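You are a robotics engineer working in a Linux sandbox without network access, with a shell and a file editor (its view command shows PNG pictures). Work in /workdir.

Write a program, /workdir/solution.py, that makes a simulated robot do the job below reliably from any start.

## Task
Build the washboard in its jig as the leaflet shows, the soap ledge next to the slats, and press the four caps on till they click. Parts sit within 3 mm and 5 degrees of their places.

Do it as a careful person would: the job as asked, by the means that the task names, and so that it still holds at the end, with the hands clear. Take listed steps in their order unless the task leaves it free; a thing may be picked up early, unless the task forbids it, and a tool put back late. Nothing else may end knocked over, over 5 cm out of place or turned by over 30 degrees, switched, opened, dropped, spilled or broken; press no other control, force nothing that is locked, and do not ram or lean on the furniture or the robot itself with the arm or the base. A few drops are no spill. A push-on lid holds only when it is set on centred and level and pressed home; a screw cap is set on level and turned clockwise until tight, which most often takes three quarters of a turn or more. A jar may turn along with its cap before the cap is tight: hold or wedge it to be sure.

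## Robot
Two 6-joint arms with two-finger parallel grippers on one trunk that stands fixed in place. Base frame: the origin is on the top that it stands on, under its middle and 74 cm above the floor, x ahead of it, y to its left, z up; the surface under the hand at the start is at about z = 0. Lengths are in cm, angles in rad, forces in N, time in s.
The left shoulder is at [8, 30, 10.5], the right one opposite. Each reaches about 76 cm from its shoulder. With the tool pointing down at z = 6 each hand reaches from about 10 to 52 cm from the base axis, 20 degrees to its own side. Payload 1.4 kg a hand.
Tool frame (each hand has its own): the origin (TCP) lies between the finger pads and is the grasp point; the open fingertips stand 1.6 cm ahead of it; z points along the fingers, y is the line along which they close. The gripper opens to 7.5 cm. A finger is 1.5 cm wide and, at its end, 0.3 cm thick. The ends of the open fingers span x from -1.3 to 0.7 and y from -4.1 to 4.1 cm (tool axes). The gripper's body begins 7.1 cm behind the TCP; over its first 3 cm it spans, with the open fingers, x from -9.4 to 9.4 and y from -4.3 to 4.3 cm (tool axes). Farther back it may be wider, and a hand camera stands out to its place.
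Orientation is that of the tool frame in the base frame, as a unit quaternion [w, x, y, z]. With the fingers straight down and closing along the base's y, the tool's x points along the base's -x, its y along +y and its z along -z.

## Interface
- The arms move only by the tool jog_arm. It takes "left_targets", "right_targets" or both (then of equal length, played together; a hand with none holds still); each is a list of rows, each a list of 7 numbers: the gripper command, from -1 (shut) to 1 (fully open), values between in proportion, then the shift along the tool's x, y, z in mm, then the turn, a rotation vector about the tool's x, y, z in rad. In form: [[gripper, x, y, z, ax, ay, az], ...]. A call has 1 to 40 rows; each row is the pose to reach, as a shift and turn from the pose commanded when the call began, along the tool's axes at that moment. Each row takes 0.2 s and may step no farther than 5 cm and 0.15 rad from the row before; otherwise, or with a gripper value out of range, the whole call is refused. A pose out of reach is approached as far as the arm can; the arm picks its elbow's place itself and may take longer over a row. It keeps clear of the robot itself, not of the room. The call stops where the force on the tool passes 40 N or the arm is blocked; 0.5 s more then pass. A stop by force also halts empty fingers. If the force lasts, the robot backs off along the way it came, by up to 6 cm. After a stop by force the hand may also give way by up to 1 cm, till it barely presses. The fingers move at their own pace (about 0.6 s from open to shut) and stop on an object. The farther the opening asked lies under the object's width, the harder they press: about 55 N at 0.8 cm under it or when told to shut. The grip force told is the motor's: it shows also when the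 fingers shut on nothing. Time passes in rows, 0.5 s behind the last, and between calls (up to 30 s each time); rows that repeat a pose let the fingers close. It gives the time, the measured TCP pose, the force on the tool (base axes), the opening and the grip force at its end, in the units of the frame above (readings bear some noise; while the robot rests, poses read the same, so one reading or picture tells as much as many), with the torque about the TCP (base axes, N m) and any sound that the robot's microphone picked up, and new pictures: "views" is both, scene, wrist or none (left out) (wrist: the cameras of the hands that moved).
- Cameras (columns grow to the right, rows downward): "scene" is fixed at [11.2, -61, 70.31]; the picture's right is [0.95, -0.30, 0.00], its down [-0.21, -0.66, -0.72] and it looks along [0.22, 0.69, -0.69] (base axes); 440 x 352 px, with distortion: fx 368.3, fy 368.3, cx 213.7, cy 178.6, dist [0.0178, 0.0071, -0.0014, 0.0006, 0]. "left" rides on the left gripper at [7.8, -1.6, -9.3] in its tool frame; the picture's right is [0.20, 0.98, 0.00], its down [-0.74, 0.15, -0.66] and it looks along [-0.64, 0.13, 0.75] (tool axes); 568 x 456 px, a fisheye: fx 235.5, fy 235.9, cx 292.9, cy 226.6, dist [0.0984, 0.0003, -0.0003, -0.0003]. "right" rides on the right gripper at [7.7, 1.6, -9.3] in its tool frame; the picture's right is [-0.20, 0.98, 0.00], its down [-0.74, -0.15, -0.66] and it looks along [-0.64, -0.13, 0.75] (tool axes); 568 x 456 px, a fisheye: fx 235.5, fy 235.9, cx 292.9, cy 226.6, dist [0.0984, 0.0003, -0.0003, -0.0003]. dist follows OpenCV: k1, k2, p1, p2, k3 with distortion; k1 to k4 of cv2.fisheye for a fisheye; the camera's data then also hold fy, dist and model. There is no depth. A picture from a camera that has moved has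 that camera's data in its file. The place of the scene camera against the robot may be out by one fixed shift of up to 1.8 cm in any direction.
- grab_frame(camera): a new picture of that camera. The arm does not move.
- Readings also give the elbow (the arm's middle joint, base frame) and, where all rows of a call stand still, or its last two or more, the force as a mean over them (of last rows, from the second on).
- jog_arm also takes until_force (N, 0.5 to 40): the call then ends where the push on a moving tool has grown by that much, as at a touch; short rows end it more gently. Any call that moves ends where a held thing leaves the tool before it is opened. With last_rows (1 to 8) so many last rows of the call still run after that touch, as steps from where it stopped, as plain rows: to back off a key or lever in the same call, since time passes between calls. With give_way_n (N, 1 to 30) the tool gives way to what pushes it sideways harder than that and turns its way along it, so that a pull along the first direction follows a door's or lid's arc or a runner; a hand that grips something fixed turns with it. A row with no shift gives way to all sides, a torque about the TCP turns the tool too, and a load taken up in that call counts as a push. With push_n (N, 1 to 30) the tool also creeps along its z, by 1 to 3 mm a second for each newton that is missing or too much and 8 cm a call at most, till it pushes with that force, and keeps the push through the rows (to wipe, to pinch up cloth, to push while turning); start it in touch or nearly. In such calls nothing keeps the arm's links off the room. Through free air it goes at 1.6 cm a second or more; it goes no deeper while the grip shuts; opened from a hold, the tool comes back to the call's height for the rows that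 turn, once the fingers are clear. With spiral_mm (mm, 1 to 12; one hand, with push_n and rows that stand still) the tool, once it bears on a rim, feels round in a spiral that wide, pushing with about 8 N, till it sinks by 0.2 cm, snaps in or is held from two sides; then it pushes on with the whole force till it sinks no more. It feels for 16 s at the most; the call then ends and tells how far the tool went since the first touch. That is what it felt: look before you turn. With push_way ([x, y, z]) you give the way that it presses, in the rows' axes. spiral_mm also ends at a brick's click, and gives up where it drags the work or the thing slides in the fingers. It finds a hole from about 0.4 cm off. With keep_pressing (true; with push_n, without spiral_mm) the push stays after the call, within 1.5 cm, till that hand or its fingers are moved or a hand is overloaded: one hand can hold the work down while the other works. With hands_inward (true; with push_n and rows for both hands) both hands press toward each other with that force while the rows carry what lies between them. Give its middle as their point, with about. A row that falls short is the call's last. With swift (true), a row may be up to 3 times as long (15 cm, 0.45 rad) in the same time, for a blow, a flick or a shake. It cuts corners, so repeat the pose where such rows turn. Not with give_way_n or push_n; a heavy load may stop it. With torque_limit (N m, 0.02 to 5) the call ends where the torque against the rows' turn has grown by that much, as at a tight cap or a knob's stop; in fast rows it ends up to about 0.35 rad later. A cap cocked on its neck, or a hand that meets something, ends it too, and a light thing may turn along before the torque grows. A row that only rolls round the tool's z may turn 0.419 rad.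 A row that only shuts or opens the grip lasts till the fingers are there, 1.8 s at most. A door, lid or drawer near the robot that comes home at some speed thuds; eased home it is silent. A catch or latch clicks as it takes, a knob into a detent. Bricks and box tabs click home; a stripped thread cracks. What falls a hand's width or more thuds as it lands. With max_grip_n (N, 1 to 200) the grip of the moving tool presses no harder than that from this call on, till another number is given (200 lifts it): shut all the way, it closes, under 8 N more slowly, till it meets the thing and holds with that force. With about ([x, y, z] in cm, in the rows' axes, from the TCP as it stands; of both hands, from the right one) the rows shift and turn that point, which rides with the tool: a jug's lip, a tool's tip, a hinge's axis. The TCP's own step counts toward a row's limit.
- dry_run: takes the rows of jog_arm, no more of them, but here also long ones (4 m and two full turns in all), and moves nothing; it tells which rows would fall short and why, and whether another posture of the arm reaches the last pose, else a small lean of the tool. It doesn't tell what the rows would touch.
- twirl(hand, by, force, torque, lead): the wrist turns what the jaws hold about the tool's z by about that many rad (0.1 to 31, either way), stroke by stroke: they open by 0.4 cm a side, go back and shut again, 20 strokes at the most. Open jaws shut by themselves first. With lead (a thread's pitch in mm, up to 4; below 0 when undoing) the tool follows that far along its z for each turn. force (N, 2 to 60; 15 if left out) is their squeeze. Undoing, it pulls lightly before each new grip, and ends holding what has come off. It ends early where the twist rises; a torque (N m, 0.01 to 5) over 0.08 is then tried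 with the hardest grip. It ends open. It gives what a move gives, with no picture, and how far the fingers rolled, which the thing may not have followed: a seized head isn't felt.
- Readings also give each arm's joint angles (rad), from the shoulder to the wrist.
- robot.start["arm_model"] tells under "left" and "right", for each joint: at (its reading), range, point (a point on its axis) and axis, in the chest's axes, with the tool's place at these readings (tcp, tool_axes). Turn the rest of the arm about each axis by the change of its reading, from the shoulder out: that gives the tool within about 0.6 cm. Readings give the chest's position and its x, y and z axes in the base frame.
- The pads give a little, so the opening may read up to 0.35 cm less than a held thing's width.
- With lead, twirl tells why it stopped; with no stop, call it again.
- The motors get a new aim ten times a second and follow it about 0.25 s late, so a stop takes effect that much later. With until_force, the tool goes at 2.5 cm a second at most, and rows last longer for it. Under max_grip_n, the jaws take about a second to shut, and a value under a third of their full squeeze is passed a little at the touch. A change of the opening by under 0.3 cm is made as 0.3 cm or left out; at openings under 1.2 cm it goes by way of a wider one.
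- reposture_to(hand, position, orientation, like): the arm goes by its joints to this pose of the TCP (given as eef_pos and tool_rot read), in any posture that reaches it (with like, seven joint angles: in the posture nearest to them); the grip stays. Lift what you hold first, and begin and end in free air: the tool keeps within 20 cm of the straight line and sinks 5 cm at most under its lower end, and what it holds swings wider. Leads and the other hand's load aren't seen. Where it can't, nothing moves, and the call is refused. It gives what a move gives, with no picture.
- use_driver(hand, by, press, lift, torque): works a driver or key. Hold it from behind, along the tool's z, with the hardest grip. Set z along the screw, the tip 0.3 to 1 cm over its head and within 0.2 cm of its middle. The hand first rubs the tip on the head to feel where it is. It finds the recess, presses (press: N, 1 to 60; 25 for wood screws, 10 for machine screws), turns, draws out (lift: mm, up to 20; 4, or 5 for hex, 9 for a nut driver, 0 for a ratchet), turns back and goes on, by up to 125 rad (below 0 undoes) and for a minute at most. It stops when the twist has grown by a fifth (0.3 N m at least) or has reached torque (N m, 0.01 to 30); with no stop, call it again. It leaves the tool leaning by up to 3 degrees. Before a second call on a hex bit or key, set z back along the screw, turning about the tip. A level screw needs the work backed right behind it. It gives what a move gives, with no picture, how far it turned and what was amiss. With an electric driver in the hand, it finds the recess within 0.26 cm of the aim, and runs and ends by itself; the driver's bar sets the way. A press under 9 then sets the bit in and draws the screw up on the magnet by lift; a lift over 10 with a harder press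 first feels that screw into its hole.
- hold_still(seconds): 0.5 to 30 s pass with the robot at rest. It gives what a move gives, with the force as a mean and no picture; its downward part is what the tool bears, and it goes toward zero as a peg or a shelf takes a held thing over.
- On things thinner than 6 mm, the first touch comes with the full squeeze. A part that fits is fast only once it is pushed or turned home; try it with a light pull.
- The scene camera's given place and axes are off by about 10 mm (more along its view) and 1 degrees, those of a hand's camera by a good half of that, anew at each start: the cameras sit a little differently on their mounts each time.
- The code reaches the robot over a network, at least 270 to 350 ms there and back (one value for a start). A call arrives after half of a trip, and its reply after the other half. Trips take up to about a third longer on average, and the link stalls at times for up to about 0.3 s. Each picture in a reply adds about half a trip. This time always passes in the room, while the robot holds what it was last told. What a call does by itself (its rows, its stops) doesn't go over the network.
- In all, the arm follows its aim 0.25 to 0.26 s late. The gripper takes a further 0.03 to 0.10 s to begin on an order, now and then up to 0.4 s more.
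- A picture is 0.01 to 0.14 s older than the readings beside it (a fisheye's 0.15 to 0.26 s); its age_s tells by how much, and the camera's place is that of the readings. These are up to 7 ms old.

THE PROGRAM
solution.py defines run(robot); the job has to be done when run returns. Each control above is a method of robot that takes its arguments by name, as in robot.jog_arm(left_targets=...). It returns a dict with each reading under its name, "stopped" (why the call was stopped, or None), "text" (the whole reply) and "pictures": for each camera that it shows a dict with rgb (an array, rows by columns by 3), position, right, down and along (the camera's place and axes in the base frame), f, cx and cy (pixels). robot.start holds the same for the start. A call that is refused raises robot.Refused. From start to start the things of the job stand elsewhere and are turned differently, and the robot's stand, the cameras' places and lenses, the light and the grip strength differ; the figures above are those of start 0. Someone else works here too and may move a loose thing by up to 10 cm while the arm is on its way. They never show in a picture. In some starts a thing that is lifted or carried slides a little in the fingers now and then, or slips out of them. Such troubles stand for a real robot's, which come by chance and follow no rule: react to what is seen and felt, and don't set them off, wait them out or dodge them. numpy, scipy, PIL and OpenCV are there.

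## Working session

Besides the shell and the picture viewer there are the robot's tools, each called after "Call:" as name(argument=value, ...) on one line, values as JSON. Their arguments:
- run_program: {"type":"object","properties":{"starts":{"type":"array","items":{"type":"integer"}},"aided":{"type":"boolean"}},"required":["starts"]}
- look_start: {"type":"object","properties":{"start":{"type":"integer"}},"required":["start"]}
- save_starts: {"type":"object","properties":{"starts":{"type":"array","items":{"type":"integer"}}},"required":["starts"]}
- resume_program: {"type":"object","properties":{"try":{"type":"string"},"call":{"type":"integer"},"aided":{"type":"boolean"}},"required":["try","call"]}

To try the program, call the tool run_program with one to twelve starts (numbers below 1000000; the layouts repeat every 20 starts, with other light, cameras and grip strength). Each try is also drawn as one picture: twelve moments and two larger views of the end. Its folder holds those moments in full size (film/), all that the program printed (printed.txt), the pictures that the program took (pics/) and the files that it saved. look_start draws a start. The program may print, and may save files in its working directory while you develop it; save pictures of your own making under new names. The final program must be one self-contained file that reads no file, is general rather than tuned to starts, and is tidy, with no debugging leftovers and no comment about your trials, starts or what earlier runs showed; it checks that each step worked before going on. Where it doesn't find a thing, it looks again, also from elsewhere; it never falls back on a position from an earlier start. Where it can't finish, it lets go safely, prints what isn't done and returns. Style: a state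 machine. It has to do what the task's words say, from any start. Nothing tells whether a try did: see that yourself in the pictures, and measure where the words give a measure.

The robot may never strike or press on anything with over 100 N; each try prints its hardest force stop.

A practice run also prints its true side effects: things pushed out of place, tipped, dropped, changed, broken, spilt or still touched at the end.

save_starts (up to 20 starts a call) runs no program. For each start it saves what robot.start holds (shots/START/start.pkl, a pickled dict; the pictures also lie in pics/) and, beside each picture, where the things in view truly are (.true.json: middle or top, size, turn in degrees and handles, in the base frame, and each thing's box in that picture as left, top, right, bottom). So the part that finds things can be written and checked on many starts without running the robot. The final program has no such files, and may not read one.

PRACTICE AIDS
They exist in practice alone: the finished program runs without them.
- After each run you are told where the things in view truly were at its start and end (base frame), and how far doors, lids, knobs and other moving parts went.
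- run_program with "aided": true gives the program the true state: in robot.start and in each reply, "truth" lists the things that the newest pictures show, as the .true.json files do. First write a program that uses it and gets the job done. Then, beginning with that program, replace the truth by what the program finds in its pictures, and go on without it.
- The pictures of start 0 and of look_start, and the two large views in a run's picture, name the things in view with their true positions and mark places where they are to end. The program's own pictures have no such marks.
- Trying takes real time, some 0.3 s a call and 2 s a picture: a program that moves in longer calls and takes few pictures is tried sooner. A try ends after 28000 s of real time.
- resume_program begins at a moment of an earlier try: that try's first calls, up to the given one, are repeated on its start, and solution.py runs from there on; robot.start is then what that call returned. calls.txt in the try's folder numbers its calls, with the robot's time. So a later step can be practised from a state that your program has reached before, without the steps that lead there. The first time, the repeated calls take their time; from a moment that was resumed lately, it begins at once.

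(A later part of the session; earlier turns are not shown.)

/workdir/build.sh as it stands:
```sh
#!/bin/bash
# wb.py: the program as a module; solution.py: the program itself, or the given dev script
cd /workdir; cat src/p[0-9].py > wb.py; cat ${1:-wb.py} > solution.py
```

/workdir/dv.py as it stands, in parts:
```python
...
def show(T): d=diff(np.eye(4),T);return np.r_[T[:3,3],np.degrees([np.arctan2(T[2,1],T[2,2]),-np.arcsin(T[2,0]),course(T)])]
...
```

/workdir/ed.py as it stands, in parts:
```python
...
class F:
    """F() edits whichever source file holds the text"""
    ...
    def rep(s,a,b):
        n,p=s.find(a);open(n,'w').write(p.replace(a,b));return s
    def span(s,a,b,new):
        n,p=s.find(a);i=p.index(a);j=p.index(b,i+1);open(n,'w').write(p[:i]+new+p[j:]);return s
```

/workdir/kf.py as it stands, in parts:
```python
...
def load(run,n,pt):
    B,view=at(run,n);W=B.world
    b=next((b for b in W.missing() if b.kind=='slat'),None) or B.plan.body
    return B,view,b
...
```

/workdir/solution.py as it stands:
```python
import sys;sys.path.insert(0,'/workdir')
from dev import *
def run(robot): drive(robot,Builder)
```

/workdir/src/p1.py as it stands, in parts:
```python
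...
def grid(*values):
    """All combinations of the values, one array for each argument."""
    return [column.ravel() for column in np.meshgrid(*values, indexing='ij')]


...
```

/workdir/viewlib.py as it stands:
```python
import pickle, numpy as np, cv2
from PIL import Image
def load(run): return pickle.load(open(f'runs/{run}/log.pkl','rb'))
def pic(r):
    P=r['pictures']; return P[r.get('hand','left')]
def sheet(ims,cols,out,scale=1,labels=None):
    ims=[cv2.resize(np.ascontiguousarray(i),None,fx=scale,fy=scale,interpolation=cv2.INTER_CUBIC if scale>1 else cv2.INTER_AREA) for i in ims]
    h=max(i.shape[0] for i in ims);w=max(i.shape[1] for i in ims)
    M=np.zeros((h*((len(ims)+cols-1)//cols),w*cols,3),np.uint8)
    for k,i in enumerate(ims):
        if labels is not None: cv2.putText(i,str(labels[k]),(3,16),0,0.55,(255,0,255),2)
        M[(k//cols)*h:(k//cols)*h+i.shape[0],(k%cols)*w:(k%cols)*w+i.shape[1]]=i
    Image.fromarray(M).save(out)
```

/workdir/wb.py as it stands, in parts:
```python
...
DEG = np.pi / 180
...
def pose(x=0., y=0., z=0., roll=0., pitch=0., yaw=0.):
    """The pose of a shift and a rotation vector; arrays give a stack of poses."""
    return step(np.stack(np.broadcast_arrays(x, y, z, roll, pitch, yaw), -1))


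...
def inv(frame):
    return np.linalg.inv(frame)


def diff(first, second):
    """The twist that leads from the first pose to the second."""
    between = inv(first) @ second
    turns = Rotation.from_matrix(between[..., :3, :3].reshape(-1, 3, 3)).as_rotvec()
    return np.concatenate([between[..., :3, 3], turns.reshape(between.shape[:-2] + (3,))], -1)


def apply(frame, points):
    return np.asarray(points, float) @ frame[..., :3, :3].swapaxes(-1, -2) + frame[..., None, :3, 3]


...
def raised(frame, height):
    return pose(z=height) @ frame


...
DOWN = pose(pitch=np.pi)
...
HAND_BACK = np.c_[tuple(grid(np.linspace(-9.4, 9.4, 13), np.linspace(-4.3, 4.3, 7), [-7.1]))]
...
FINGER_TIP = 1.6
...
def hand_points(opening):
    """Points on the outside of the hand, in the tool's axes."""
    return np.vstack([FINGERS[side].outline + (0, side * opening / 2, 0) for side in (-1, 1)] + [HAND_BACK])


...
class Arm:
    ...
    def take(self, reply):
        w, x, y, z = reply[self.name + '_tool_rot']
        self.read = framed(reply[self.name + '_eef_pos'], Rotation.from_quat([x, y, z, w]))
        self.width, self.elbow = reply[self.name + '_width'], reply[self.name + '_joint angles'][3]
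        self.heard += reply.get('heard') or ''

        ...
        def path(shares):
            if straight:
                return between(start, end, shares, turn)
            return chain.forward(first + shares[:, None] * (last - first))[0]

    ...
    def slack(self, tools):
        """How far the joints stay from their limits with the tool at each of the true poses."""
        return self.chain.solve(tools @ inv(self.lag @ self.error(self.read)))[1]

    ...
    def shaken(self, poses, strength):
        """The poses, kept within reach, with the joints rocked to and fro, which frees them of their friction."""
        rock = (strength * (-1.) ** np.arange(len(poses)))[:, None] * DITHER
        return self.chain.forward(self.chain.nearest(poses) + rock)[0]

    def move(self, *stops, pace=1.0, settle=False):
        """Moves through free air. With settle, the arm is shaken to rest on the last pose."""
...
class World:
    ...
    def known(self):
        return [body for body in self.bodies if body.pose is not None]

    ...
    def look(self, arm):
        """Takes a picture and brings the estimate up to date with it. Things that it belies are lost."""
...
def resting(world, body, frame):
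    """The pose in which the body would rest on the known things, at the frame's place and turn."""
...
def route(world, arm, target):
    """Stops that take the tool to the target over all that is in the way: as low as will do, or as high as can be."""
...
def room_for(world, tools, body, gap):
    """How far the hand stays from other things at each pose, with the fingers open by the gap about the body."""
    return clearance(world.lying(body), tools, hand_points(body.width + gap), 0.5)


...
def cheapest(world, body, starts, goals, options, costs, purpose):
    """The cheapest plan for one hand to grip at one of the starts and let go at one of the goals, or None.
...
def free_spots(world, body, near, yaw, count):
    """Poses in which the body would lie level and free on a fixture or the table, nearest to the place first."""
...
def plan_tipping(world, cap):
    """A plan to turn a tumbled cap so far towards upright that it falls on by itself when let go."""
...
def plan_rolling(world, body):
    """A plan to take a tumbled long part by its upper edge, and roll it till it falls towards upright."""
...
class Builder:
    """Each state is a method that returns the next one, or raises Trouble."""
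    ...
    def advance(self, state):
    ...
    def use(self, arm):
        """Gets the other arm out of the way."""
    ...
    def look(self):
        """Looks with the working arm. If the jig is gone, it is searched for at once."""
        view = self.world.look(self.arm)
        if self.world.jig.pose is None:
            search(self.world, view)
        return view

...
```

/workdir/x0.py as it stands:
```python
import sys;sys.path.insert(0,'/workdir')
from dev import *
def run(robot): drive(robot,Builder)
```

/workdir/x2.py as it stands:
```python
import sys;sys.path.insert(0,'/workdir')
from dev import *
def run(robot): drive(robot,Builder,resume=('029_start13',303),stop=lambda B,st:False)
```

```bash
cd /workdir; cat > x5.py <<'E'
import sys;sys.path.insert(0,'/workdir')
from wb import *
np.set_printoptions(suppress=True,precision=2,linewidth=200)
def run(robot):
    B=Builder(robot);st=B.survey
    while st!=B.choose: st=B.advance(st)
    W=B.world;arm=W.arms[1];B.use(arm);J=W.jig.pose
    for op in (1.8,):
      arm.opening=op
      for lean in (44,52,60):
        for yaw in (90,):
            def at(z): return W.jig.pose@pose(-2,-7,1.7+z,yaw=yaw*DEG)@pose(pitch=lean*DEG)@DOWN
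            low=7.1*np.cos(lean*DEG)-9.4*np.sin(lean*DEG)
            z0=-low+3.5
            print(lean,'slack',arm.slack(np.array([at(z0),at(z0-4)])))
            if arm.slack(at(z0-3)[None])[0]<0.05: continue
            arm.move(*route(W,arm,at(z0)),settle=True);W.look(arm)
            arm.move(at(z0-1),settle=True);W.look(arm)
            for k in range(9):
                cmd=pose(z=-0.5)@arm.command
                rows=arm.shaken(np.array([cmd]*6),np.r_[.8,.8,.6,.4,0,0])
                tw=diff(arm.command,rows);g=2*op/7.5-1
                r=robot.jog_arm(right_targets=[[float(g),*(t*(10,10,10,1,1,1)).tolist()] for t in tw]);arm.take(r);arm.command=cmd
                W.look(arm);T=inv(W.jig.pose)@arm.tool
                print('  cmd %.2f read %.2f est %.2f lean %.1f corner %.2f tip %.2f'%(cmd[2,3]-1.7,arm.read[2,3]-1.7,T[2,3]-1.7,np.degrees(np.arccos(-T[2,2])),apply(T,HAND_BACK)[:,2].min()-1.7,apply(T,hand_points(op)[:-len(HAND_BACK)])[:,2].min()-1.7),r['right_contact_force'],r['right_wrist_torque'])
                if r['right_contact_force'][2]>11: break
            arm.move(raised(arm.tool,5))
E
./build.sh x5.py
```

```text
(no output)
```

Call:
run_program(starts=[3])

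```text
start 3: the program ran to its end; ended at 33 s after 12 calls; force stops 0; side effects: none; picture: runs/035_start3/film.png
truly, at the start (base frame, cm): notched stile middle [35.5, 28.6, 3.3], turned -88.0 degrees; cover strip middle [35.4, 33.8, 2.1], turned -88.0 degrees; notched stile middle [35.9, 18.2, 3.3], turned -88.0 degrees; cover strip middle [35.7, 23.4, 2.1], turned -88.0 degrees; ribbed slat middle [25.8, -24.8, 2.4], turned -91.0 degrees; ribbed slat middle [30.2, -24.8, 2.4], turned -91.0 degrees; ribbed slat middle [34.6, -24.9, 2.4], turned -91.0 degrees; ribbed slat middle [39.0, -25.0, 2.4], turned -91.0 degrees; ribbed slat middle [43.4, -25.0, 2.4], turned -91.0 degrees; name board middle [49.7, -25.1, 2.4], turned -91.0 degrees; stud cap middle [28.4, -36.3, 1.6], turned -147.0 degrees; stud cap middle [32.2, -37.7, 1.6], turned 89.0 degrees; stud cap middle [37.2, -37.7, 1.6], turned 89.0 degrees; stud cap middle [44.4, -38.9, 1.6], turned 22.0 degrees; slat board middle [38.4, -28.0, 0.8], turned -91.0 degrees; stile board middle [35.6, 26.0, 0.8], turned -88.0 degrees
truly, at the end (base frame, cm): notched stile middle [35.5, 28.6, 3.3], turned -88.0 degrees; cover strip middle [35.4, 33.8, 2.1], turned -88.0 degrees; notched stile middle [35.9, 18.2, 3.3], turned -88.0 degrees; cover strip middle [35.7, 23.4, 2.1], turned -88.0 degrees; ribbed slat middle [25.8, -24.8, 2.4], turned -91.0 degrees; ribbed slat middle [30.2, -24.8, 2.4], turned -91.0 degrees; ribbed slat middle [34.6, -24.9, 2.4], turned -91.0 degrees; ribbed slat middle [39.0, -25.0, 2.4], turned -91.0 degrees; ribbed slat middle [43.4, -25.0, 2.4], turned -91.0 degrees; name board middle [49.7, -25.1, 2.4], turned -91.0 degrees; stud cap middle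 [28.4, -36.3, 1.6], turned -147.0 degrees; stud cap middle [32.2, -37.7, 1.6], turned 89.0 degrees; stud cap middle [37.2, -37.7, 1.6], turned 89.0 degrees; stud cap middle [44.4, -38.9, 1.6], turned 22.0 degrees; slat board middle [38.4, -28.0, 0.8], turned -91.0 degrees; stile board middle [35.6, 26.0, 0.8], turned -88.0 degrees
44 slack [-0.35 -0.22]
52 slack [-0.61 -0.46]
60 slack [-1. -1.]
```

```bash
cd /workdir; python - <<'E'
s=open('x5.py').read()
s=s.replace("        for yaw in (90,):\n            def at(z): return W.jig.pose@pose(-2,-7,1.7+z,yaw=yaw*DEG)@pose(pitch=lean*DEG)@DOWN\n",
"""        X,Y,A=grid(np.arange(-12,13,2.),np.arange(-8,9,2.),np.arange(-180,180,15)*DEG)
        T=W.jig.pose@pose(X,Y,1.7+3,yaw=A)@pose(pitch=lean*DEG)@DOWN
        c=apply(inv(W.jig.pose)@T,[(-9.4,-4.3,-7.1),(-9.4,4.3,-7.1)])
        ok=(np.abs(c[...,0]).max(1)<10)&(np.abs(c[...,1]).max(1)<9.5)
        sl=np.where(ok,np.minimum(arm.slack(T),arm.slack(raised(T,5))),-2);i=sl.argmax()
        for yaw in (A[i]/DEG,):
            print(X[i],Y[i],yaw)
            def at(z): return W.jig.pose@pose(X[i],Y[i],1.7+z,yaw=yaw*DEG)@pose(pitch=lean*DEG)@DOWN
""").replace("(44,52,60)","(38,46,56)").replace("z0=-low+3.5","z0=max(-low,0)+3.5")
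open('x5.py','w').write(s)
E
./build.sh x5.py
```

```text
(no output)
```

Call:
run_program(starts=[3])

```text
start 3: the program ran to its end; ended at 171 s after 79 calls; force stops 0; side effects: none; picture: runs/036_start3/film.png
truly, at the start (base frame, cm): notched stile middle [35.5, 28.6, 3.3], turned -88.0 degrees; cover strip middle [35.4, 33.8, 2.1], turned -88.0 degrees; notched stile middle [35.9, 18.2, 3.3], turned -88.0 degrees; cover strip middle [35.7, 23.4, 2.1], turned -88.0 degrees; ribbed slat middle [25.8, -24.8, 2.4], turned -91.0 degrees; ribbed slat middle [30.2, -24.8, 2.4], turned -91.0 degrees; ribbed slat middle [34.6, -24.9, 2.4], turned -91.0 degrees; ribbed slat middle [39.0, -25.0, 2.4], turned -91.0 degrees; ribbed slat middle [43.4, -25.0, 2.4], turned -91.0 degrees; name board middle [49.7, -25.1, 2.4], turned -91.0 degrees; stud cap middle [28.4, -36.3, 1.6], turned -147.0 degrees; stud cap middle [32.2, -37.7, 1.6], turned 89.0 degrees; stud cap middle [37.2, -37.7, 1.6], turned 89.0 degrees; stud cap middle [44.4, -38.9, 1.6], turned 22.0 degrees; slat board middle [38.4, -28.0, 0.8], turned -91.0 degrees; stile board middle [35.6, 26.0, 0.8], turned -88.0 degrees
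truly, at the end (base frame, cm): notched stile middle [35.5, 28.6, 3.3], turned -88.0 degrees; cover strip middle [35.4, 33.8, 2.1], turned -88.0 degrees; notched stile middle [35.9, 18.2, 3.3], turned -88.0 degrees; cover strip middle [35.7, 23.4, 2.1], turned -88.0 degrees; ribbed slat middle [25.8, -24.8, 2.4], turned -91.0 degrees; ribbed slat middle [30.2, -24.8, 2.4], turned -91.0 degrees; ribbed slat middle [34.6, -24.9, 2.4], turned -91.0 degrees; ribbed slat middle [39.0, -25.0, 2.4], turned -91.0 degrees; ribbed slat middle [43.4, -25.0, 2.4], turned -91.0 degrees; name board middle [49.7, -25.1, 2.4], turned -91.0 degrees; stud cap middle [28.4, -36.3, 1.6], turned -147.0 degrees; stud cap middle [32.2, -37.7, 1.6], turned 89.0 degrees; stud cap middle [37.2, -37.7, 1.6], turned 89.0 degrees; stud cap middle [44.4, -38.9, 1.6], turned 22.0 degrees; washboard jig middle [38.5, -2.0, 1.3], turned -90.0 degrees; stile board middle [35.6, 26.0, 0.8], turned -88.0 degrees
4.0 -8.0 135.0
38 slack [0.49 0.49]
  cmd 2.10 read 2.03 est 2.13 lean 38.0 corner 1.93 tip 0.57 [0.8, 1.0, 0.2] [0.05, 0.0, 0.0]
  cmd 1.60 read 1.71 est 1.80 lean 38.2 corner 1.56 tip 0.25 [0.5, -0.2, 0.8] [-0.03, 0.06, -0.04]
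  cmd 1.10 read 1.70 est 1.81 lean 38.2 corner 1.56 tip 0.26 [-0.4, 0.0, 2.6] [0.16, 0.25, -0.02]
  cmd 0.60 read 1.73 est 1.88 lean 38.5 corner 1.54 tip 0.33 [-1.3, -2.2, 4.9] [0.27, 0.44, 0.0]
  cmd 0.10 read 1.75 est 1.91 lean 38.7 corner 1.54 tip 0.36 [-1.8, -0.9, 8.2] [0.48, 0.9, 0.03]
  cmd -0.40 read 1.78 est 1.97 lean 39.1 corner 1.53 tip 0.43 [-1.0, 1.7, 10.3] [0.6, 1.08, -0.03]
  cmd -0.90 read 1.77 est 1.98 lean 39.1 corner 1.53 tip 0.43 [-1.4, 0.3, 10.6] [0.59, 1.1, 0.06]
  cmd -1.40 read 1.84 est 2.05 lean 39.5 corner 1.52 tip 0.51 [-0.8, 1.0, 13.8] [0.8, 1.39, 0.03]
-4.0 4.0 -59.99999999999999
46 slack [0.55 0.55]
  cmd 3.91 read 3.77 est 3.69 lean 46.1 corner 1.83 tip 2.21 [2.0, -0.6, -0.4] [0.01, 0.01, -0.01]
  cmd 3.41 read 3.30 est 3.24 lean 46.1 corner 1.38 tip 1.77 [1.4, 0.9, -0.4] [0.0, 0.0, 0.0]
  cmd 2.91 read 3.27 est 3.23 lean 46.2 corner 1.29 tip 1.74 [8.6, 1.8, 0.7] [-0.21, -0.02, 0.09]
  cmd 2.41 read 3.31 est 3.28 lean 46.5 corner 1.29 tip 1.79 [-0.9, 0.0, 3.4] [-0.35, -0.14, 0.01]
  cmd 1.91 read 3.33 est 3.31 lean 46.8 corner 1.28 tip 1.83 [-0.7, -0.1, 4.5] [-0.69, -0.21, -0.01]
  cmd 1.41 read 3.34 est 3.34 lean 47.0 corner 1.27 tip 1.87 [0.4, -1.2, 7.4] [-0.93, -0.26, -0.02]
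  cmd 0.91 read 3.37 est 3.43 lean 47.5 corner 1.25 tip 1.96 [-1.4, -1.0, 8.9] [-1.05, -0.28, 0.0]
  cmd 0.41 read 3.45 est 3.52 lean 47.9 corner 1.24 tip 2.05 [-0.8, -1.9, 11.4] [-1.25, -0.36, 0.0]
-8.0 4.0 -59.99999999999999
56 slack [0.55 0.55]
  cmd 5.90 read 5.87 est 5.83 lean 56.0 corner 1.98 tip 3.38 [1.5, 0.6, 0.2] [0.01, -0.01, -0.02]
  cmd 5.40 read 5.46 est 5.39 lean 56.1 corner 1.54 tip 2.94 [5.6, 2.2, -1.3] [0.01, 0.03, 0.02]
  cmd 4.90 read 4.95 est 4.90 lean 56.2 corner 1.01 tip 2.42 [-0.5, -0.6, 1.0] [-0.02, -0.01, 0.04]
  cmd 4.40 read 5.00 est 4.97 lean 56.6 corner 0.99 tip 2.44 [2.9, 0.9, 1.5] [-0.23, -0.04, -0.01]
  cmd 3.90 read 5.06 est 5.04 lean 57.1 corner 0.96 tip 2.44 [-0.8, -1.0, 5.4] [-0.54, -0.17, 0.02]
  cmd 3.40 read 5.09 est 5.10 lean 57.5 corner 0.96 tip 2.46 [-1.1, 0.0, 7.0] [-0.77, -0.32, -0.03]
  cmd 2.90 read 5.25 est 5.27 lean 58.5 corner 0.92 tip 2.49 [-1.0, -1.5, 7.9] [-0.94, -0.32, -0.08]
  cmd 2.40 read 5.29 est 5.32 lean 58.8 corner 0.93 tip 2.52 [3.1, -1.6, 12.1] [-1.25, -0.56, -0.16]
```

```bash
cd /workdir; cat ed.py; cat rs.sh; python - <<'E'
from ed import F
f=F()
f.rep("HAND_BACK = np.c_[tuple(grid(np.linspace(-9.4, 9.4, 13), np.linspace(-4.3, 4.3, 7), [-7.1]))]",
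"HAND_BACK = np.array([(x, y, -4.8 if x < -4 else -7.1)\n                      for x, y in zip(*grid(np.linspace(-9.4, 9.4, 13), np.linspace(-4.3, 4.3, 7)))])")
f.rep("(yaws, 88 * DEG)","(yaws, 80 * DEG)")
f.rep('''"""How many edge samples there are, the share of them that is met, and how far that exceeds chance or a near miss."""''','''"""How many edge samples there are, the share that is met, and how far that exceeds chance or a near miss."""''')
E
./build.sh x0.py; grep -n "HAND_BACK" wb.py
```

```text
import glob
class F:
    """F() edits whichever source file holds the text"""
    def __init__(s,n=None): s.names=[n if '.' in n else f'src/{n}.py'] if n and not n.startswith('p') else sorted(glob.glob('src/p[0-9].py'))
    def find(s,a):
        hits=[(n,open(n).read()) for n in s.names];hits=[(n,p) for n,p in hits if a in p]
        assert sum(p.count(a) for n,p in hits)==1,([p.count(a) for n,p in hits],a)
        return hits[0]
    def rep(s,a,b):
        n,p=s.find(a);open(n,'w').write(p.replace(a,b));return s
    def span(s,a,b,new):
        n,p=s.find(a);i=p.index(a);j=p.index(b,i+1);open(n,'w').write(p[:i]+new+p[j:]);return s
#!/bin/bash
# rs.sh RUN CALL [stop expression in B, st]
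cd /workdir; cat > x2.py <<EOF
import sys;sys.path.insert(0,'/workdir')
from dev import *
def run(robot): drive(robot,Builder,resume=('$1',$2),stop=lambda B,st:${3:-False})
EOF
./build.sh x2.py; ls runs/$1/ck/$2.pkl
245:HAND_BACK = np.array([(x, y, -4.8 if x < -4 else -7.1)
254:    return np.vstack([FINGERS[side].outline + (0, side * opening / 2, 0) for side in (-1, 1)] + [HAND_BACK])
```

```bash
cd /workdir; ./rs.sh 034_start57 365
```

```text
runs/034_start57/ck/365.pkl
```

Call:
resume_program(try="034_start57", call=365)

```text
start 57: the program ran to its end; ended at 1275 s after 71 calls; force stops 0; side effects: none; picture: runs/037_start57/film.png
truly, at the start (base frame, cm): notched stile middle [37.7, 31.9, 3.3], turned -99.0 degrees; cover strip middle [38.5, 37.0, 2.1], turned -99.0 degrees; notched stile middle [36.2, 21.6, 3.3], turned -99.0 degrees; cover strip middle [36.9, 26.7, 2.1], turned -99.0 degrees; ribbed slat middle [26.2, -20.0, 2.4], turned -90.0 degrees; ribbed slat middle [30.6, -20.0, 2.4], turned -90.0 degrees; ribbed slat middle [35.0, -20.0, 2.4], turned -90.0 degrees; ribbed slat middle [39.4, -20.0, 2.4], turned -90.0 degrees; ribbed slat middle [43.8, -20.0, 2.4], turned -90.0 degrees; name board middle [50.1, -20.0, 2.4], turned -90.0 degrees; stud cap middle [27.8, -32.8, 1.6], turned 90.0 degrees; stud cap middle [32.8, -32.8, 1.6], turned 90.0 degrees; stud cap middle [38.8, -31.8, 1.6], turned -148.0 degrees; stud cap middle [43.4, -37.7, 0.8], turned -93.0 degrees; stile board middle [37.3, 29.3, 0.8], turned -99.0 degrees; slat board middle [38.8, -23.0, 0.8], turned -90.0 degrees
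truly, at the end (base frame, cm): notched stile middle [38.5, -4.3, 3.5], turned -90.0 degrees; cover strip middle [39.8, -4.4, 3.9], turned -90.0 degrees; notched stile middle [38.5, 10.3, 3.5], turned -90.0 degrees; cover strip middle [39.8, 10.3, 3.9], turned -90.0 degrees; ribbed slat middle [30.8, 3.1, 3.4], turned -90.0 degrees; ribbed slat middle [33.8, 3.1, 3.4], turned -90.0 degrees; ribbed slat middle [39.8, 3.1, 3.4], turned -90.0 degrees; ribbed slat middle [42.8, 3.1, 3.4], turned -90.0 degrees; ribbed slat middle [36.8, 3.1, 3.4], turned -90.0 degrees; name board middle [47.3, 3.1, 3.4], turned -90.0 degrees; stud cap middle [51.3, 10.3, 5.1], turned 94.0 degrees; stud cap middle [51.3, -4.3, 5.1], turned 78.0 degrees; stud cap middle [28.1, 10.3, 5.1], turned -148.0 degrees; stud cap middle [46.6, -37.4, 0.9], turned 9.0 degrees; stile board middle [37.3, 29.3, 0.8], turned -99.0 degrees; slat board middle [38.8, -23.0, 0.8], turned -90.0 degrees
```

```bash
cd /workdir; cut -c1-170 runs/037_start57/dev.txt | sed 's/  */ /g'
```

```text
== the near right cap right tip at [ 42.7 -37.7 0.7 179.9 -0.2 0.1] cost 3.4 grip [ -0.8 0.2 -1. -179.8 44.8 -14.7] t 0
examine 365 
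 look 367 r cap n38 s0.87 off [ 9.02 3.32 9.86 42.44 -28.95 89.22] jig n102 s0.77
hover 367 
reach 369 cpu 2
 look 371 r cap n60 s0.72 off [ 1.34 -0.04 1.49 0.49 -0.39 0.19] jig n33 s0.58
 look 373 r cap n42 s0.67 off [ 0.09 0.12 -0.05 0.02 0.3 0.37] jig n21 s0.66
grip 373 
carry 374 
 look 376 r cap n30 s0.64 off [ -1.57 1.21 -0.38 86.06 -18.64 -17.96] G [ 0.39 -0.11 0.04 0.37 1.48 -0.02] jig n29 s0.54
 look 379 r cap n33 s0.56 off [-1.55 0.64 -0.27 -0. 0.12 -0. ] G [ 0.39 -0.11 0.04 0.37 1.48 -0.02] jig n0 s0.00
align 379 
 look 381 r cap n38 s0.70 off [-1.92 0.92 -0.39 -1.18 -1.3 0.01] G [-0.02 -0.01 0.01 -0.04 0.18 -0.02] jig n0 s0.00
 look 383 r cap n38 s0.63 off [-1.63 0.83 -0.32 -0.81 0.36 -0. ] G [-0.02 -0.01 0.01 -0.04 0.18 -0.02] jig n0 s0.00
lower 383 
 look 385 r cap n40 s0.67 off [-1.78 0.86 -0.39 -0.89 -0.52 0. ] G [-0.02 -0.01 0.01 -0.04 0.18 -0.02] jig n0 s0.00
release 385 
check 388 
 LOSE cap [ 45.3 -37.7 3.3 95.3 74.1 5.9] n40 s0.67
 look 389 r 
 found cap [ 45.9 -37.3 1. -171. 90. 97.9] n24 s0.63
survey 389 
choose 389 cpu 6
 LOSE cap [ 45.9 -37.3 1. -171. 90. 97.9] n24 s0.63
 TROUBLE the near right cap, choose: no part can be gripped as it seems to lie
recover 389 
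survey 391 
choose 391 cpu 7
find 391 
 look 393 r 
 found cap [ 45.9 -37.1 1. -149.3 90. 116.6] n15 s0.74
survey 393 
choose 393 cpu 9
 LOSE cap [ 45.9 -37.1 1. -149.3 90. 116.6] n15 s0.74
 TROUBLE the near right cap, choose: no part can be gripped as it seems to lie
recover 393 
survey 395 
choose 395 cpu 10
find 395 
 look 397 r 
 found cap [ 45.9 -37.2 1. 3.7 90. -88.1] n16 s0.64
survey 397 
choose 397 cpu 13
 LOSE cap [ 45.9 -37.2 1. 3.7 90. -88.1] n16 s0.64
 TROUBLE the near right cap, choose: no part can be gripped as it seems to lie
recover 397 
survey 399 
choose 399 cpu 14
find 399 
 look 401 r 
 found cap [ 46. -37.3 1. -0. 90. -75.4] n18 s0.75
survey 401 
choose 401 cpu 16
 LOSE cap [ 46. -37.3 1. -0. 90. -75.4] n18 s0.75
 TROUBLE the near right cap, choose: no part can be gripped as it seems to lie
recover 401 
survey 403 
choose 403 cpu 17
find 403 
 look 405 r 
 found cap [ 45.9 -37.2 1. -2.3 90. 91.6] n23 s0.65
survey 405 
choose 405 cpu 20
== the near right cap right tip at [ 45.9 -37.2 1. -2.3 90. 91.6] cost 0.7 grip [ -1.1 -0. 0.6 0. -65. 0. ] t 1190.2
examine 405 
 look 407 r cap n30 s0.69 off [ 5.44 -2.04 9.43 -3.31 14.86 14.17] jig n4 s0.86
hover 407 
reach 408 cpu 22
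 look 410 r cap n49 s0.55 off [-0.25 -0.25 1.31 1.82 -0.06 -2.06] jig n20 s0.85
 look 412 r cap n46 s0.52 off [ 0.19 -0.01 0.05 0.14 -0.48 -0.33] jig n0 s0.00
 look 414 r cap n48 s0.37 off [0.12 0.06 0.02 0.02 0.14 0.04] jig n0 s0.00
 LOSE cap [ 45.9 -37. 0.9 -5.9 89.4 93.8] n48 s0.37
 found cap [ 46. -37.5 1. 175.4 90. 84.8] n51 s0.52
 TROUBLE the near right cap, reach: the part is not where it was
recover 414 
survey 416 
choose 416 cpu 24
 LOSE cap [ 46. -37.5 1. 175.4 90. 84.8] n51 s0.52
 TROUBLE the near right cap, choose: no part can be gripped as it seems to lie
recover 416 
survey 418 
choose 418 cpu 25
find 418 
 look 420 r 
 found cap [ 45.9 -37. 1. 178.1 90. -87.3] n25 s0.80
survey 420 
choose 420 cpu 28
== the near right cap right tip at [ 45.9 -37. 1. 178.1 90. -87.3] cost 0.8 grip [ -1.2 0. 0.6 -0. 60. 180. ] t 1228.8
examine 420 
 look 422 r cap n31 s0.70 off [ 5.76 -1.26 9.91 -28.53 -7.61 -161.56] jig n13 s0.86
 RECONSIDER cap [ 45.9 -37.3 1. -174.9 90. 101.4] n28 s0.71
survey 422 
choose 422 cpu 31
 LOSE cap [ 45.9 -37.3 1. -174.9 90. 101.4] n28 s0.71
 TROUBLE the near right cap, choose: no part can be gripped as it seems to lie
recover 422 
survey 424 
choose 424 cpu 32
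find 424 
 look 426 r 
 found cap [ 46. -37.5 1. -4. 90. -89.5] n22 s0.72
survey 426 
choose 426 cpu 34
 LOSE cap [ 46. -37.5 1. -4. 90. -89.5] n22 s0.72
 TROUBLE the near right cap, choose: no part can be gripped as it seems to lie
recover 426 
survey 428 
choose 428 cpu 35
find 428 
 look 430 r 
 found cap [ 45.9 -37.1 1. -176.6 90. -78.8] n22 s0.75
survey 430 
choose 430 cpu 39
== the near right cap right tip at [ 45.9 -37.1 1. -176.6 90. -78.8] cost 0.8 grip [ -1.2 -0. 0.6 -0. 60. -180. ] t 1255.2
examine 430 
 look 432 r cap n30 s0.66 off [ 5.63 -1.33 9.92 -28.9 -6.45 -162.92] jig n11 s0.83
 RECONSIDER cap [ 45.9 -37.4 1. -2.5 90. -83.8] n29 s0.73
survey 432 
choose 432 cpu 41
 LOSE cap [ 45.9 -37.4 1. -2.5 90. -83.8] n29 s0.73
 TROUBLE the near right cap, choose: no part can be gripped as it seems to lie
recover 432 
survey 434 
choose 434 cpu 42
give_up 434 
 TROUBLE Not done: the near right cap
```

```bash
cd /workdir; ls runs/037_start57/ck | sort -n | tr '\n' ' '; cat > q3.py <<'E'
import pickle,sys
from dv import *
name,d=pickle.load(open('runs/034_start57/ck/365.pkl','rb'))
W=d['world'];cap=d['plan'].body
for yaw in (90,-90,100,-80):
    cap.pose=pose(45.9,-37.2,1.0,yaw=yaw*DEG)@pose(pitch=np.pi/2)
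    p=plan_tipping(W,cap);print(yaw,p and (p.cost,show(p.end),show(p.grip)))
    axis=cap.pose[:3,2];way=np.arctan2(axis[1],axis[0])
    flip, lean = grid((0, np.pi), np.arange(5, 61, 5) * DEG)
    options = pose(pitch=lean) @ pose(yaw=flip) @ DOWN @ pose(x=-0.1, z=0.3 - FINGER_TIP)
    T=pose(*cap.pose[:3,3],yaw=way)@options;arm=W.arms[1]
    print(arm.slack(T).round(2));print(room_for(W,T,cap,.4).round(2))
print([(b.kind,show(b.pose).round(1)) for b in W.known()[:3]])
E
python q3.py
```

```text
365.pkl 367.pkl 369.pkl 373.pkl 374.pkl 379.pkl 383.pkl 385.pkl 388.pkl 389.pkl 391.pkl 393.pkl 395.pkl 397.pkl 399.pkl 401.pkl 403.pkl 405.pkl 407.pkl 408.pkl 414.pkl 416.pkl 418.pkl 420.pkl 422.pkl 424.pkl 426.pkl 428.pkl 430.pkl 432.pkl 434.pkl 90 (np.float64(0.6156237321743946), array([ 46.  , -33.  ,   2.07,   0.  ,  30.  ,  60.  ]), array([ -1.08,   0.  ,   0.74, 180.  ,  60.  , 180.  ]))
[0.43 0.46 0.49 0.52 0.55 0.59 0.62 0.62 0.62 0.61 0.58 0.52 0.35 0.37 0.38 0.39 0.4  0.39 0.39 0.37 0.34 0.3  0.25 0.16]
[ 0.5   0.5   0.5   0.5   0.47  0.34 -0.12 -0.43 -1.4  -2.36 -3.28 -4.18  0.5   0.5   0.5   0.5   0.5   0.49  0.46  0.43 -0.31 -0.72 -1.8  -2.85]
-90 None
[ 0.3   0.27  0.23  0.19  0.14  0.08  0.02 -0.05 -0.13 -0.23 -0.34 -0.5   0.37  0.33  0.29  0.25  0.21  0.16  0.11  0.05 -0.02 -0.1  -0.18 -0.28]
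[ 0.34 -0.55 -1.08 -1.34 -1.51 -1.6  -0.64 -0.43 -1.4  -2.36 -3.28 -4.18  0.5   0.5   0.5  -0.2  -1.23 -2.29 -2.64 -1.65 -1.57 -0.73 -1.8  -2.85]
100 (np.float64(0.786207547333841), array([ 46.  , -34.  ,   2.07,   0.  ,  30.  ,  60.  ]), array([  -1.18,    0.  ,    0.56, -180.  ,  -60.  ,   -0.  ]))
[0.25 0.28 0.31 0.34 0.36 0.39 0.41 0.43 0.46 0.48 0.5  0.49 0.36 0.4  0.44 0.47 0.5  0.53 0.55 0.56 0.57 0.57 0.55 0.48]
[ 0.5   0.5   0.5   0.5   0.47  0.01 -0.12 -0.43 -1.4  -2.36 -3.28 -4.18  0.5   0.5   0.5   0.5   0.5   0.49  0.46  0.43 -0.31 -0.72 -1.8  -2.85]
-80 None
[ 0.26  0.2   0.14  0.07 -0.01 -0.1  -0.2  -0.33 -1.   -1.   -1.   -1.    0.18  0.15  0.11  0.06  0.02 -0.04 -0.09 -0.15 -0.22 -0.3  -0.38 -0.48]
[ 0.34 -0.55 -1.48 -1.88 -2.05 -1.62 -0.88 -0.66 -1.4  -2.36 -3.28 -4.18  0.5   0.5   0.5  -0.2  -1.23 -2.28 -2.64 -2.18 -1.56 -1.27 -1.8  -2.85]
[('jig', array([37.6,  3. , -0. ,  0. ,  0. ,  0.4])), ('stile board', array([36.3, 29.3, -0. ,  0. , -0. , -8.3])), ('slat board', array([ 38. , -23. ,   0. ,   0.1,  -0. ,   0.4]))]
```

```bash
cd /workdir; python - <<'E'
from ed import F
f=F()
f.span("def plan_tipping(world, cap):","def plan_rolling(",'''def plan_tipping(world, cap):
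    """A plan to take a tumbled cap to where the hand has room, turning it so far towards upright that it falls on.

    If the hand can't lean enough where the cap lies, the cap is taken there as it is.
    """
    axis, yaws = cap.pose[:3, 2], np.arange(24) * 15 * DEG
    ways, needed = (yaws, 80 * DEG) if axis[2] < -0.7 else (np.arctan2(axis[1:2], axis[:1]), 60 * DEG)
    spots = free_spots(world, cap, ROOMY_PLACE * (1, np.sign(cap.pose[1, 3])), 0, 6)
    flip, lean = grid((0, np.pi), np.arange(5, 61, 5) * DEG)
    options = pose(pitch=lean) @ pose(yaw=flip) @ DOWN @ pose(x=-0.1, z=0.3 - FINGER_TIP)
    for turn in (needed, 0):
        goals = raised(spots[:, None] @ pose(yaw=yaws[::2]) @ pose(pitch=-turn), 0.55).reshape(-1, 4, 4)
        plan = cheapest(world, cap, pose(*cap.pose[:3, 3], yaw=ways), goals, options, 3 * (lean - turn / 2) ** 2, 'tip')
        if plan:
            return plan
    return None


''')
f.rep("HANDOVER = (27, 0)\n","HANDOVER, ROOMY_PLACE = np.array([27, 0]), np.array([32, 22])\n")
E
./build.sh x0.py; cat >> q3.py <<'E'
print()
for xy in [(45.9,-37.2),(20,-38),(48,-15),(22,-16),(45,35),(18,15),(30,-44)]:
  for pitch,yaws in ((np.pi/2,range(0,360,45)),(np.pi,[0])):
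    out=[]
    for yaw in yaws:
        cap.pose=resting(W,cap,pose(*xy,1.0,yaw=yaw*DEG)@pose(pitch=pitch))
        p=plan_tipping(W,cap)
        if not p: out.append('--');continue
        s='%s%.1f/%d'%(p.arm.name[0],p.cost,np.degrees(np.arccos(p.end[2,2])))
        if p.end[2,2]<.5:
            a=p.end[:3,2];cap.pose=pose(*p.end[:2,3],p.end[2,3]-.4,yaw=np.arctan2(a[1],a[0]))@pose(pitch=np.pi/2*(1 if a[2]>-.9 else 2));q=plan_tipping(W,cap)
            s+='>'+('--' if not q else '%.1f/%d'%(q.cost,np.degrees(np.arccos(q.end[2,2]))))
        out.append(s)
    print(xy,out)
E
time python q3.py | tail -15
```

```text
(45.9, -37.2) ['r2.5/89>1.5/29', 'r2.3/29', 'r0.8/29', 'r0.9/29', 'r1.2/29', 'r0.8/89>1.3/30', 'r0.9/89>0.7/29', '--']
(45.9, -37.2) ['r2.0/100>1.0/29']
(20, -38) ['r1.2/29', 'r1.5/30', 'r1.6/89>0.7/29', 'r2.7/89>1.2/29', 'r1.7/89>1.3/29', '--', 'r1.2/89>0.7/29', 'r1.3/89>0.7/29']
(20, -38) ['r2.3/100>0.8/30']
(48, -15) ['--', '--', 'r3.5/29', 'r1.4/29', 'r2.0/29', 'r0.9/29', 'r0.8/29', '--']
(48, -15) ['r1.6/100>1.0/29']
(22, -16) ['r3.1/29', '--', '--', 'r2.5/29', 'l1.5/29', 'r4.2/29', 'r3.6/89>0.7/29', 'r4.1/89>0.7/29']
(22, -16) ['l1.9/100>1.0/29']
(45, 35) ['--', '--', '--', 'l3.2/29', 'l2.9/29', '--', '--', '--']
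(45, 35) ['l3.2/100>0.8/30']
(18, 15) ['r2.1/29', 'l1.4/29', 'l1.1/89>0.7/29', 'l1.1/89>1.5/30', 'r2.0/29', 'l1.1/30', 'l0.9/29', 'r1.6/29']
(18, 15) ['l1.7/100>0.8/29']
(30, -44) ['--', 'r1.1/29', 'r0.8/29', 'r2.9/29', 'r3.1/89>1.3/29', 'r1.8/89>1.4/30', '--', '--']
(30, -44) ['r2.7/100>1.0/29']
real	1m57.142s
user	3m22.458s
sys	0m5.048s
```

```bash
cd /workdir; python - <<'E'
from ed import F
f=F()
f.span("    flip, lean = grid((0, np.pi), np.arange(5, 61, 5) * DEG)","def plan_rolling(",'''    starts = pose(*cap.pose[:3, 3], yaw=ways)
    for turn in (needed, 0):
        flip, lean = grid((0, np.pi), turn / 2 + np.arange(-30, 31, 5) * DEG)
        options = pose(pitch=lean) @ pose(yaw=flip) @ DOWN @ pose(x=-0.1, z=0.3 - FINGER_TIP)
        goals = raised(spots[:, None] @ pose(yaw=yaws[::2]) @ pose(pitch=-turn), 0.55).reshape(-1, 4, 4)
        plan = cheapest(world, cap, starts, goals, options, 3 * (lean - turn / 2) ** 2, 'tip')
        if plan:
            return plan
    return None


''')
E
./build.sh x0.py; time python q3.py | tail -14
```

```text
(45.9, -37.2) ['r0.8/89>1.7/29', 'r2.3/29', 'r0.8/29', 'r0.9/29', 'r1.2/29', 'r0.8/89>1.3/30', 'r0.8/89>0.7/29', 'r0.9/89>1.3/29']
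(45.9, -37.2) ['r2.0/100>1.0/29']
(20, -38) ['r1.2/29', 'r1.5/29', 'r1.2/89>0.7/29', 'r1.3/89>0.8/29', 'r1.1/89>1.6/29', 'r1.8/89>1.5/29', 'r1.2/89>0.7/29', 'r1.3/89>0.7/29']
(20, -38) ['r2.3/100>0.8/30']
(48, -15) ['r1.7/89>1.7/29', 'r1.4/89>1.2/29', 'r3.5/29', 'r1.4/30', 'r2.0/29', 'r0.9/29', 'r0.8/29', 'r1.7/89>1.3/29']
(48, -15) ['r1.6/100>1.0/29']
(22, -16) ['r3.1/29', 'r3.2/89>1.5/29', 'r3.6/89>0.7/29', 'r2.5/29', 'l1.5/29', 'r4.2/29', 'r3.6/89>0.7/29', 'r3.0/89>1.3/29']
(22, -16) ['l1.9/100>1.0/29']
(45, 35) ['l2.9/89>1.5/29', '--', '--', 'l3.2/29', 'l2.9/29', '--', '--', 'l4.3/89>1.0/29']
(45, 35) ['l3.2/100>0.8/29']
(18, 15) ['r2.1/29', 'l1.4/29', 'l0.8/89>0.9/29', 'l0.9/89>2.0/30', 'r2.0/29', 'l1.1/30', 'l0.9/29', 'r1.6/29']
(18, 15) ['l1.7/100>0.8/29']
(30, -44) ['r3.1/89>1.6/29', 'r1.1/29', 'r0.8/29', 'r2.9/29', 'r3.1/89>1.3/29', 'r0.8/89>1.5/29', 'r1.3/89>0.8/30', 'r3.5/90>0.8/29']
(30, -44) ['r2.7/100>1.0/29']
real	2m15.294s
user	4m4.247s
sys	0m6.396s
```

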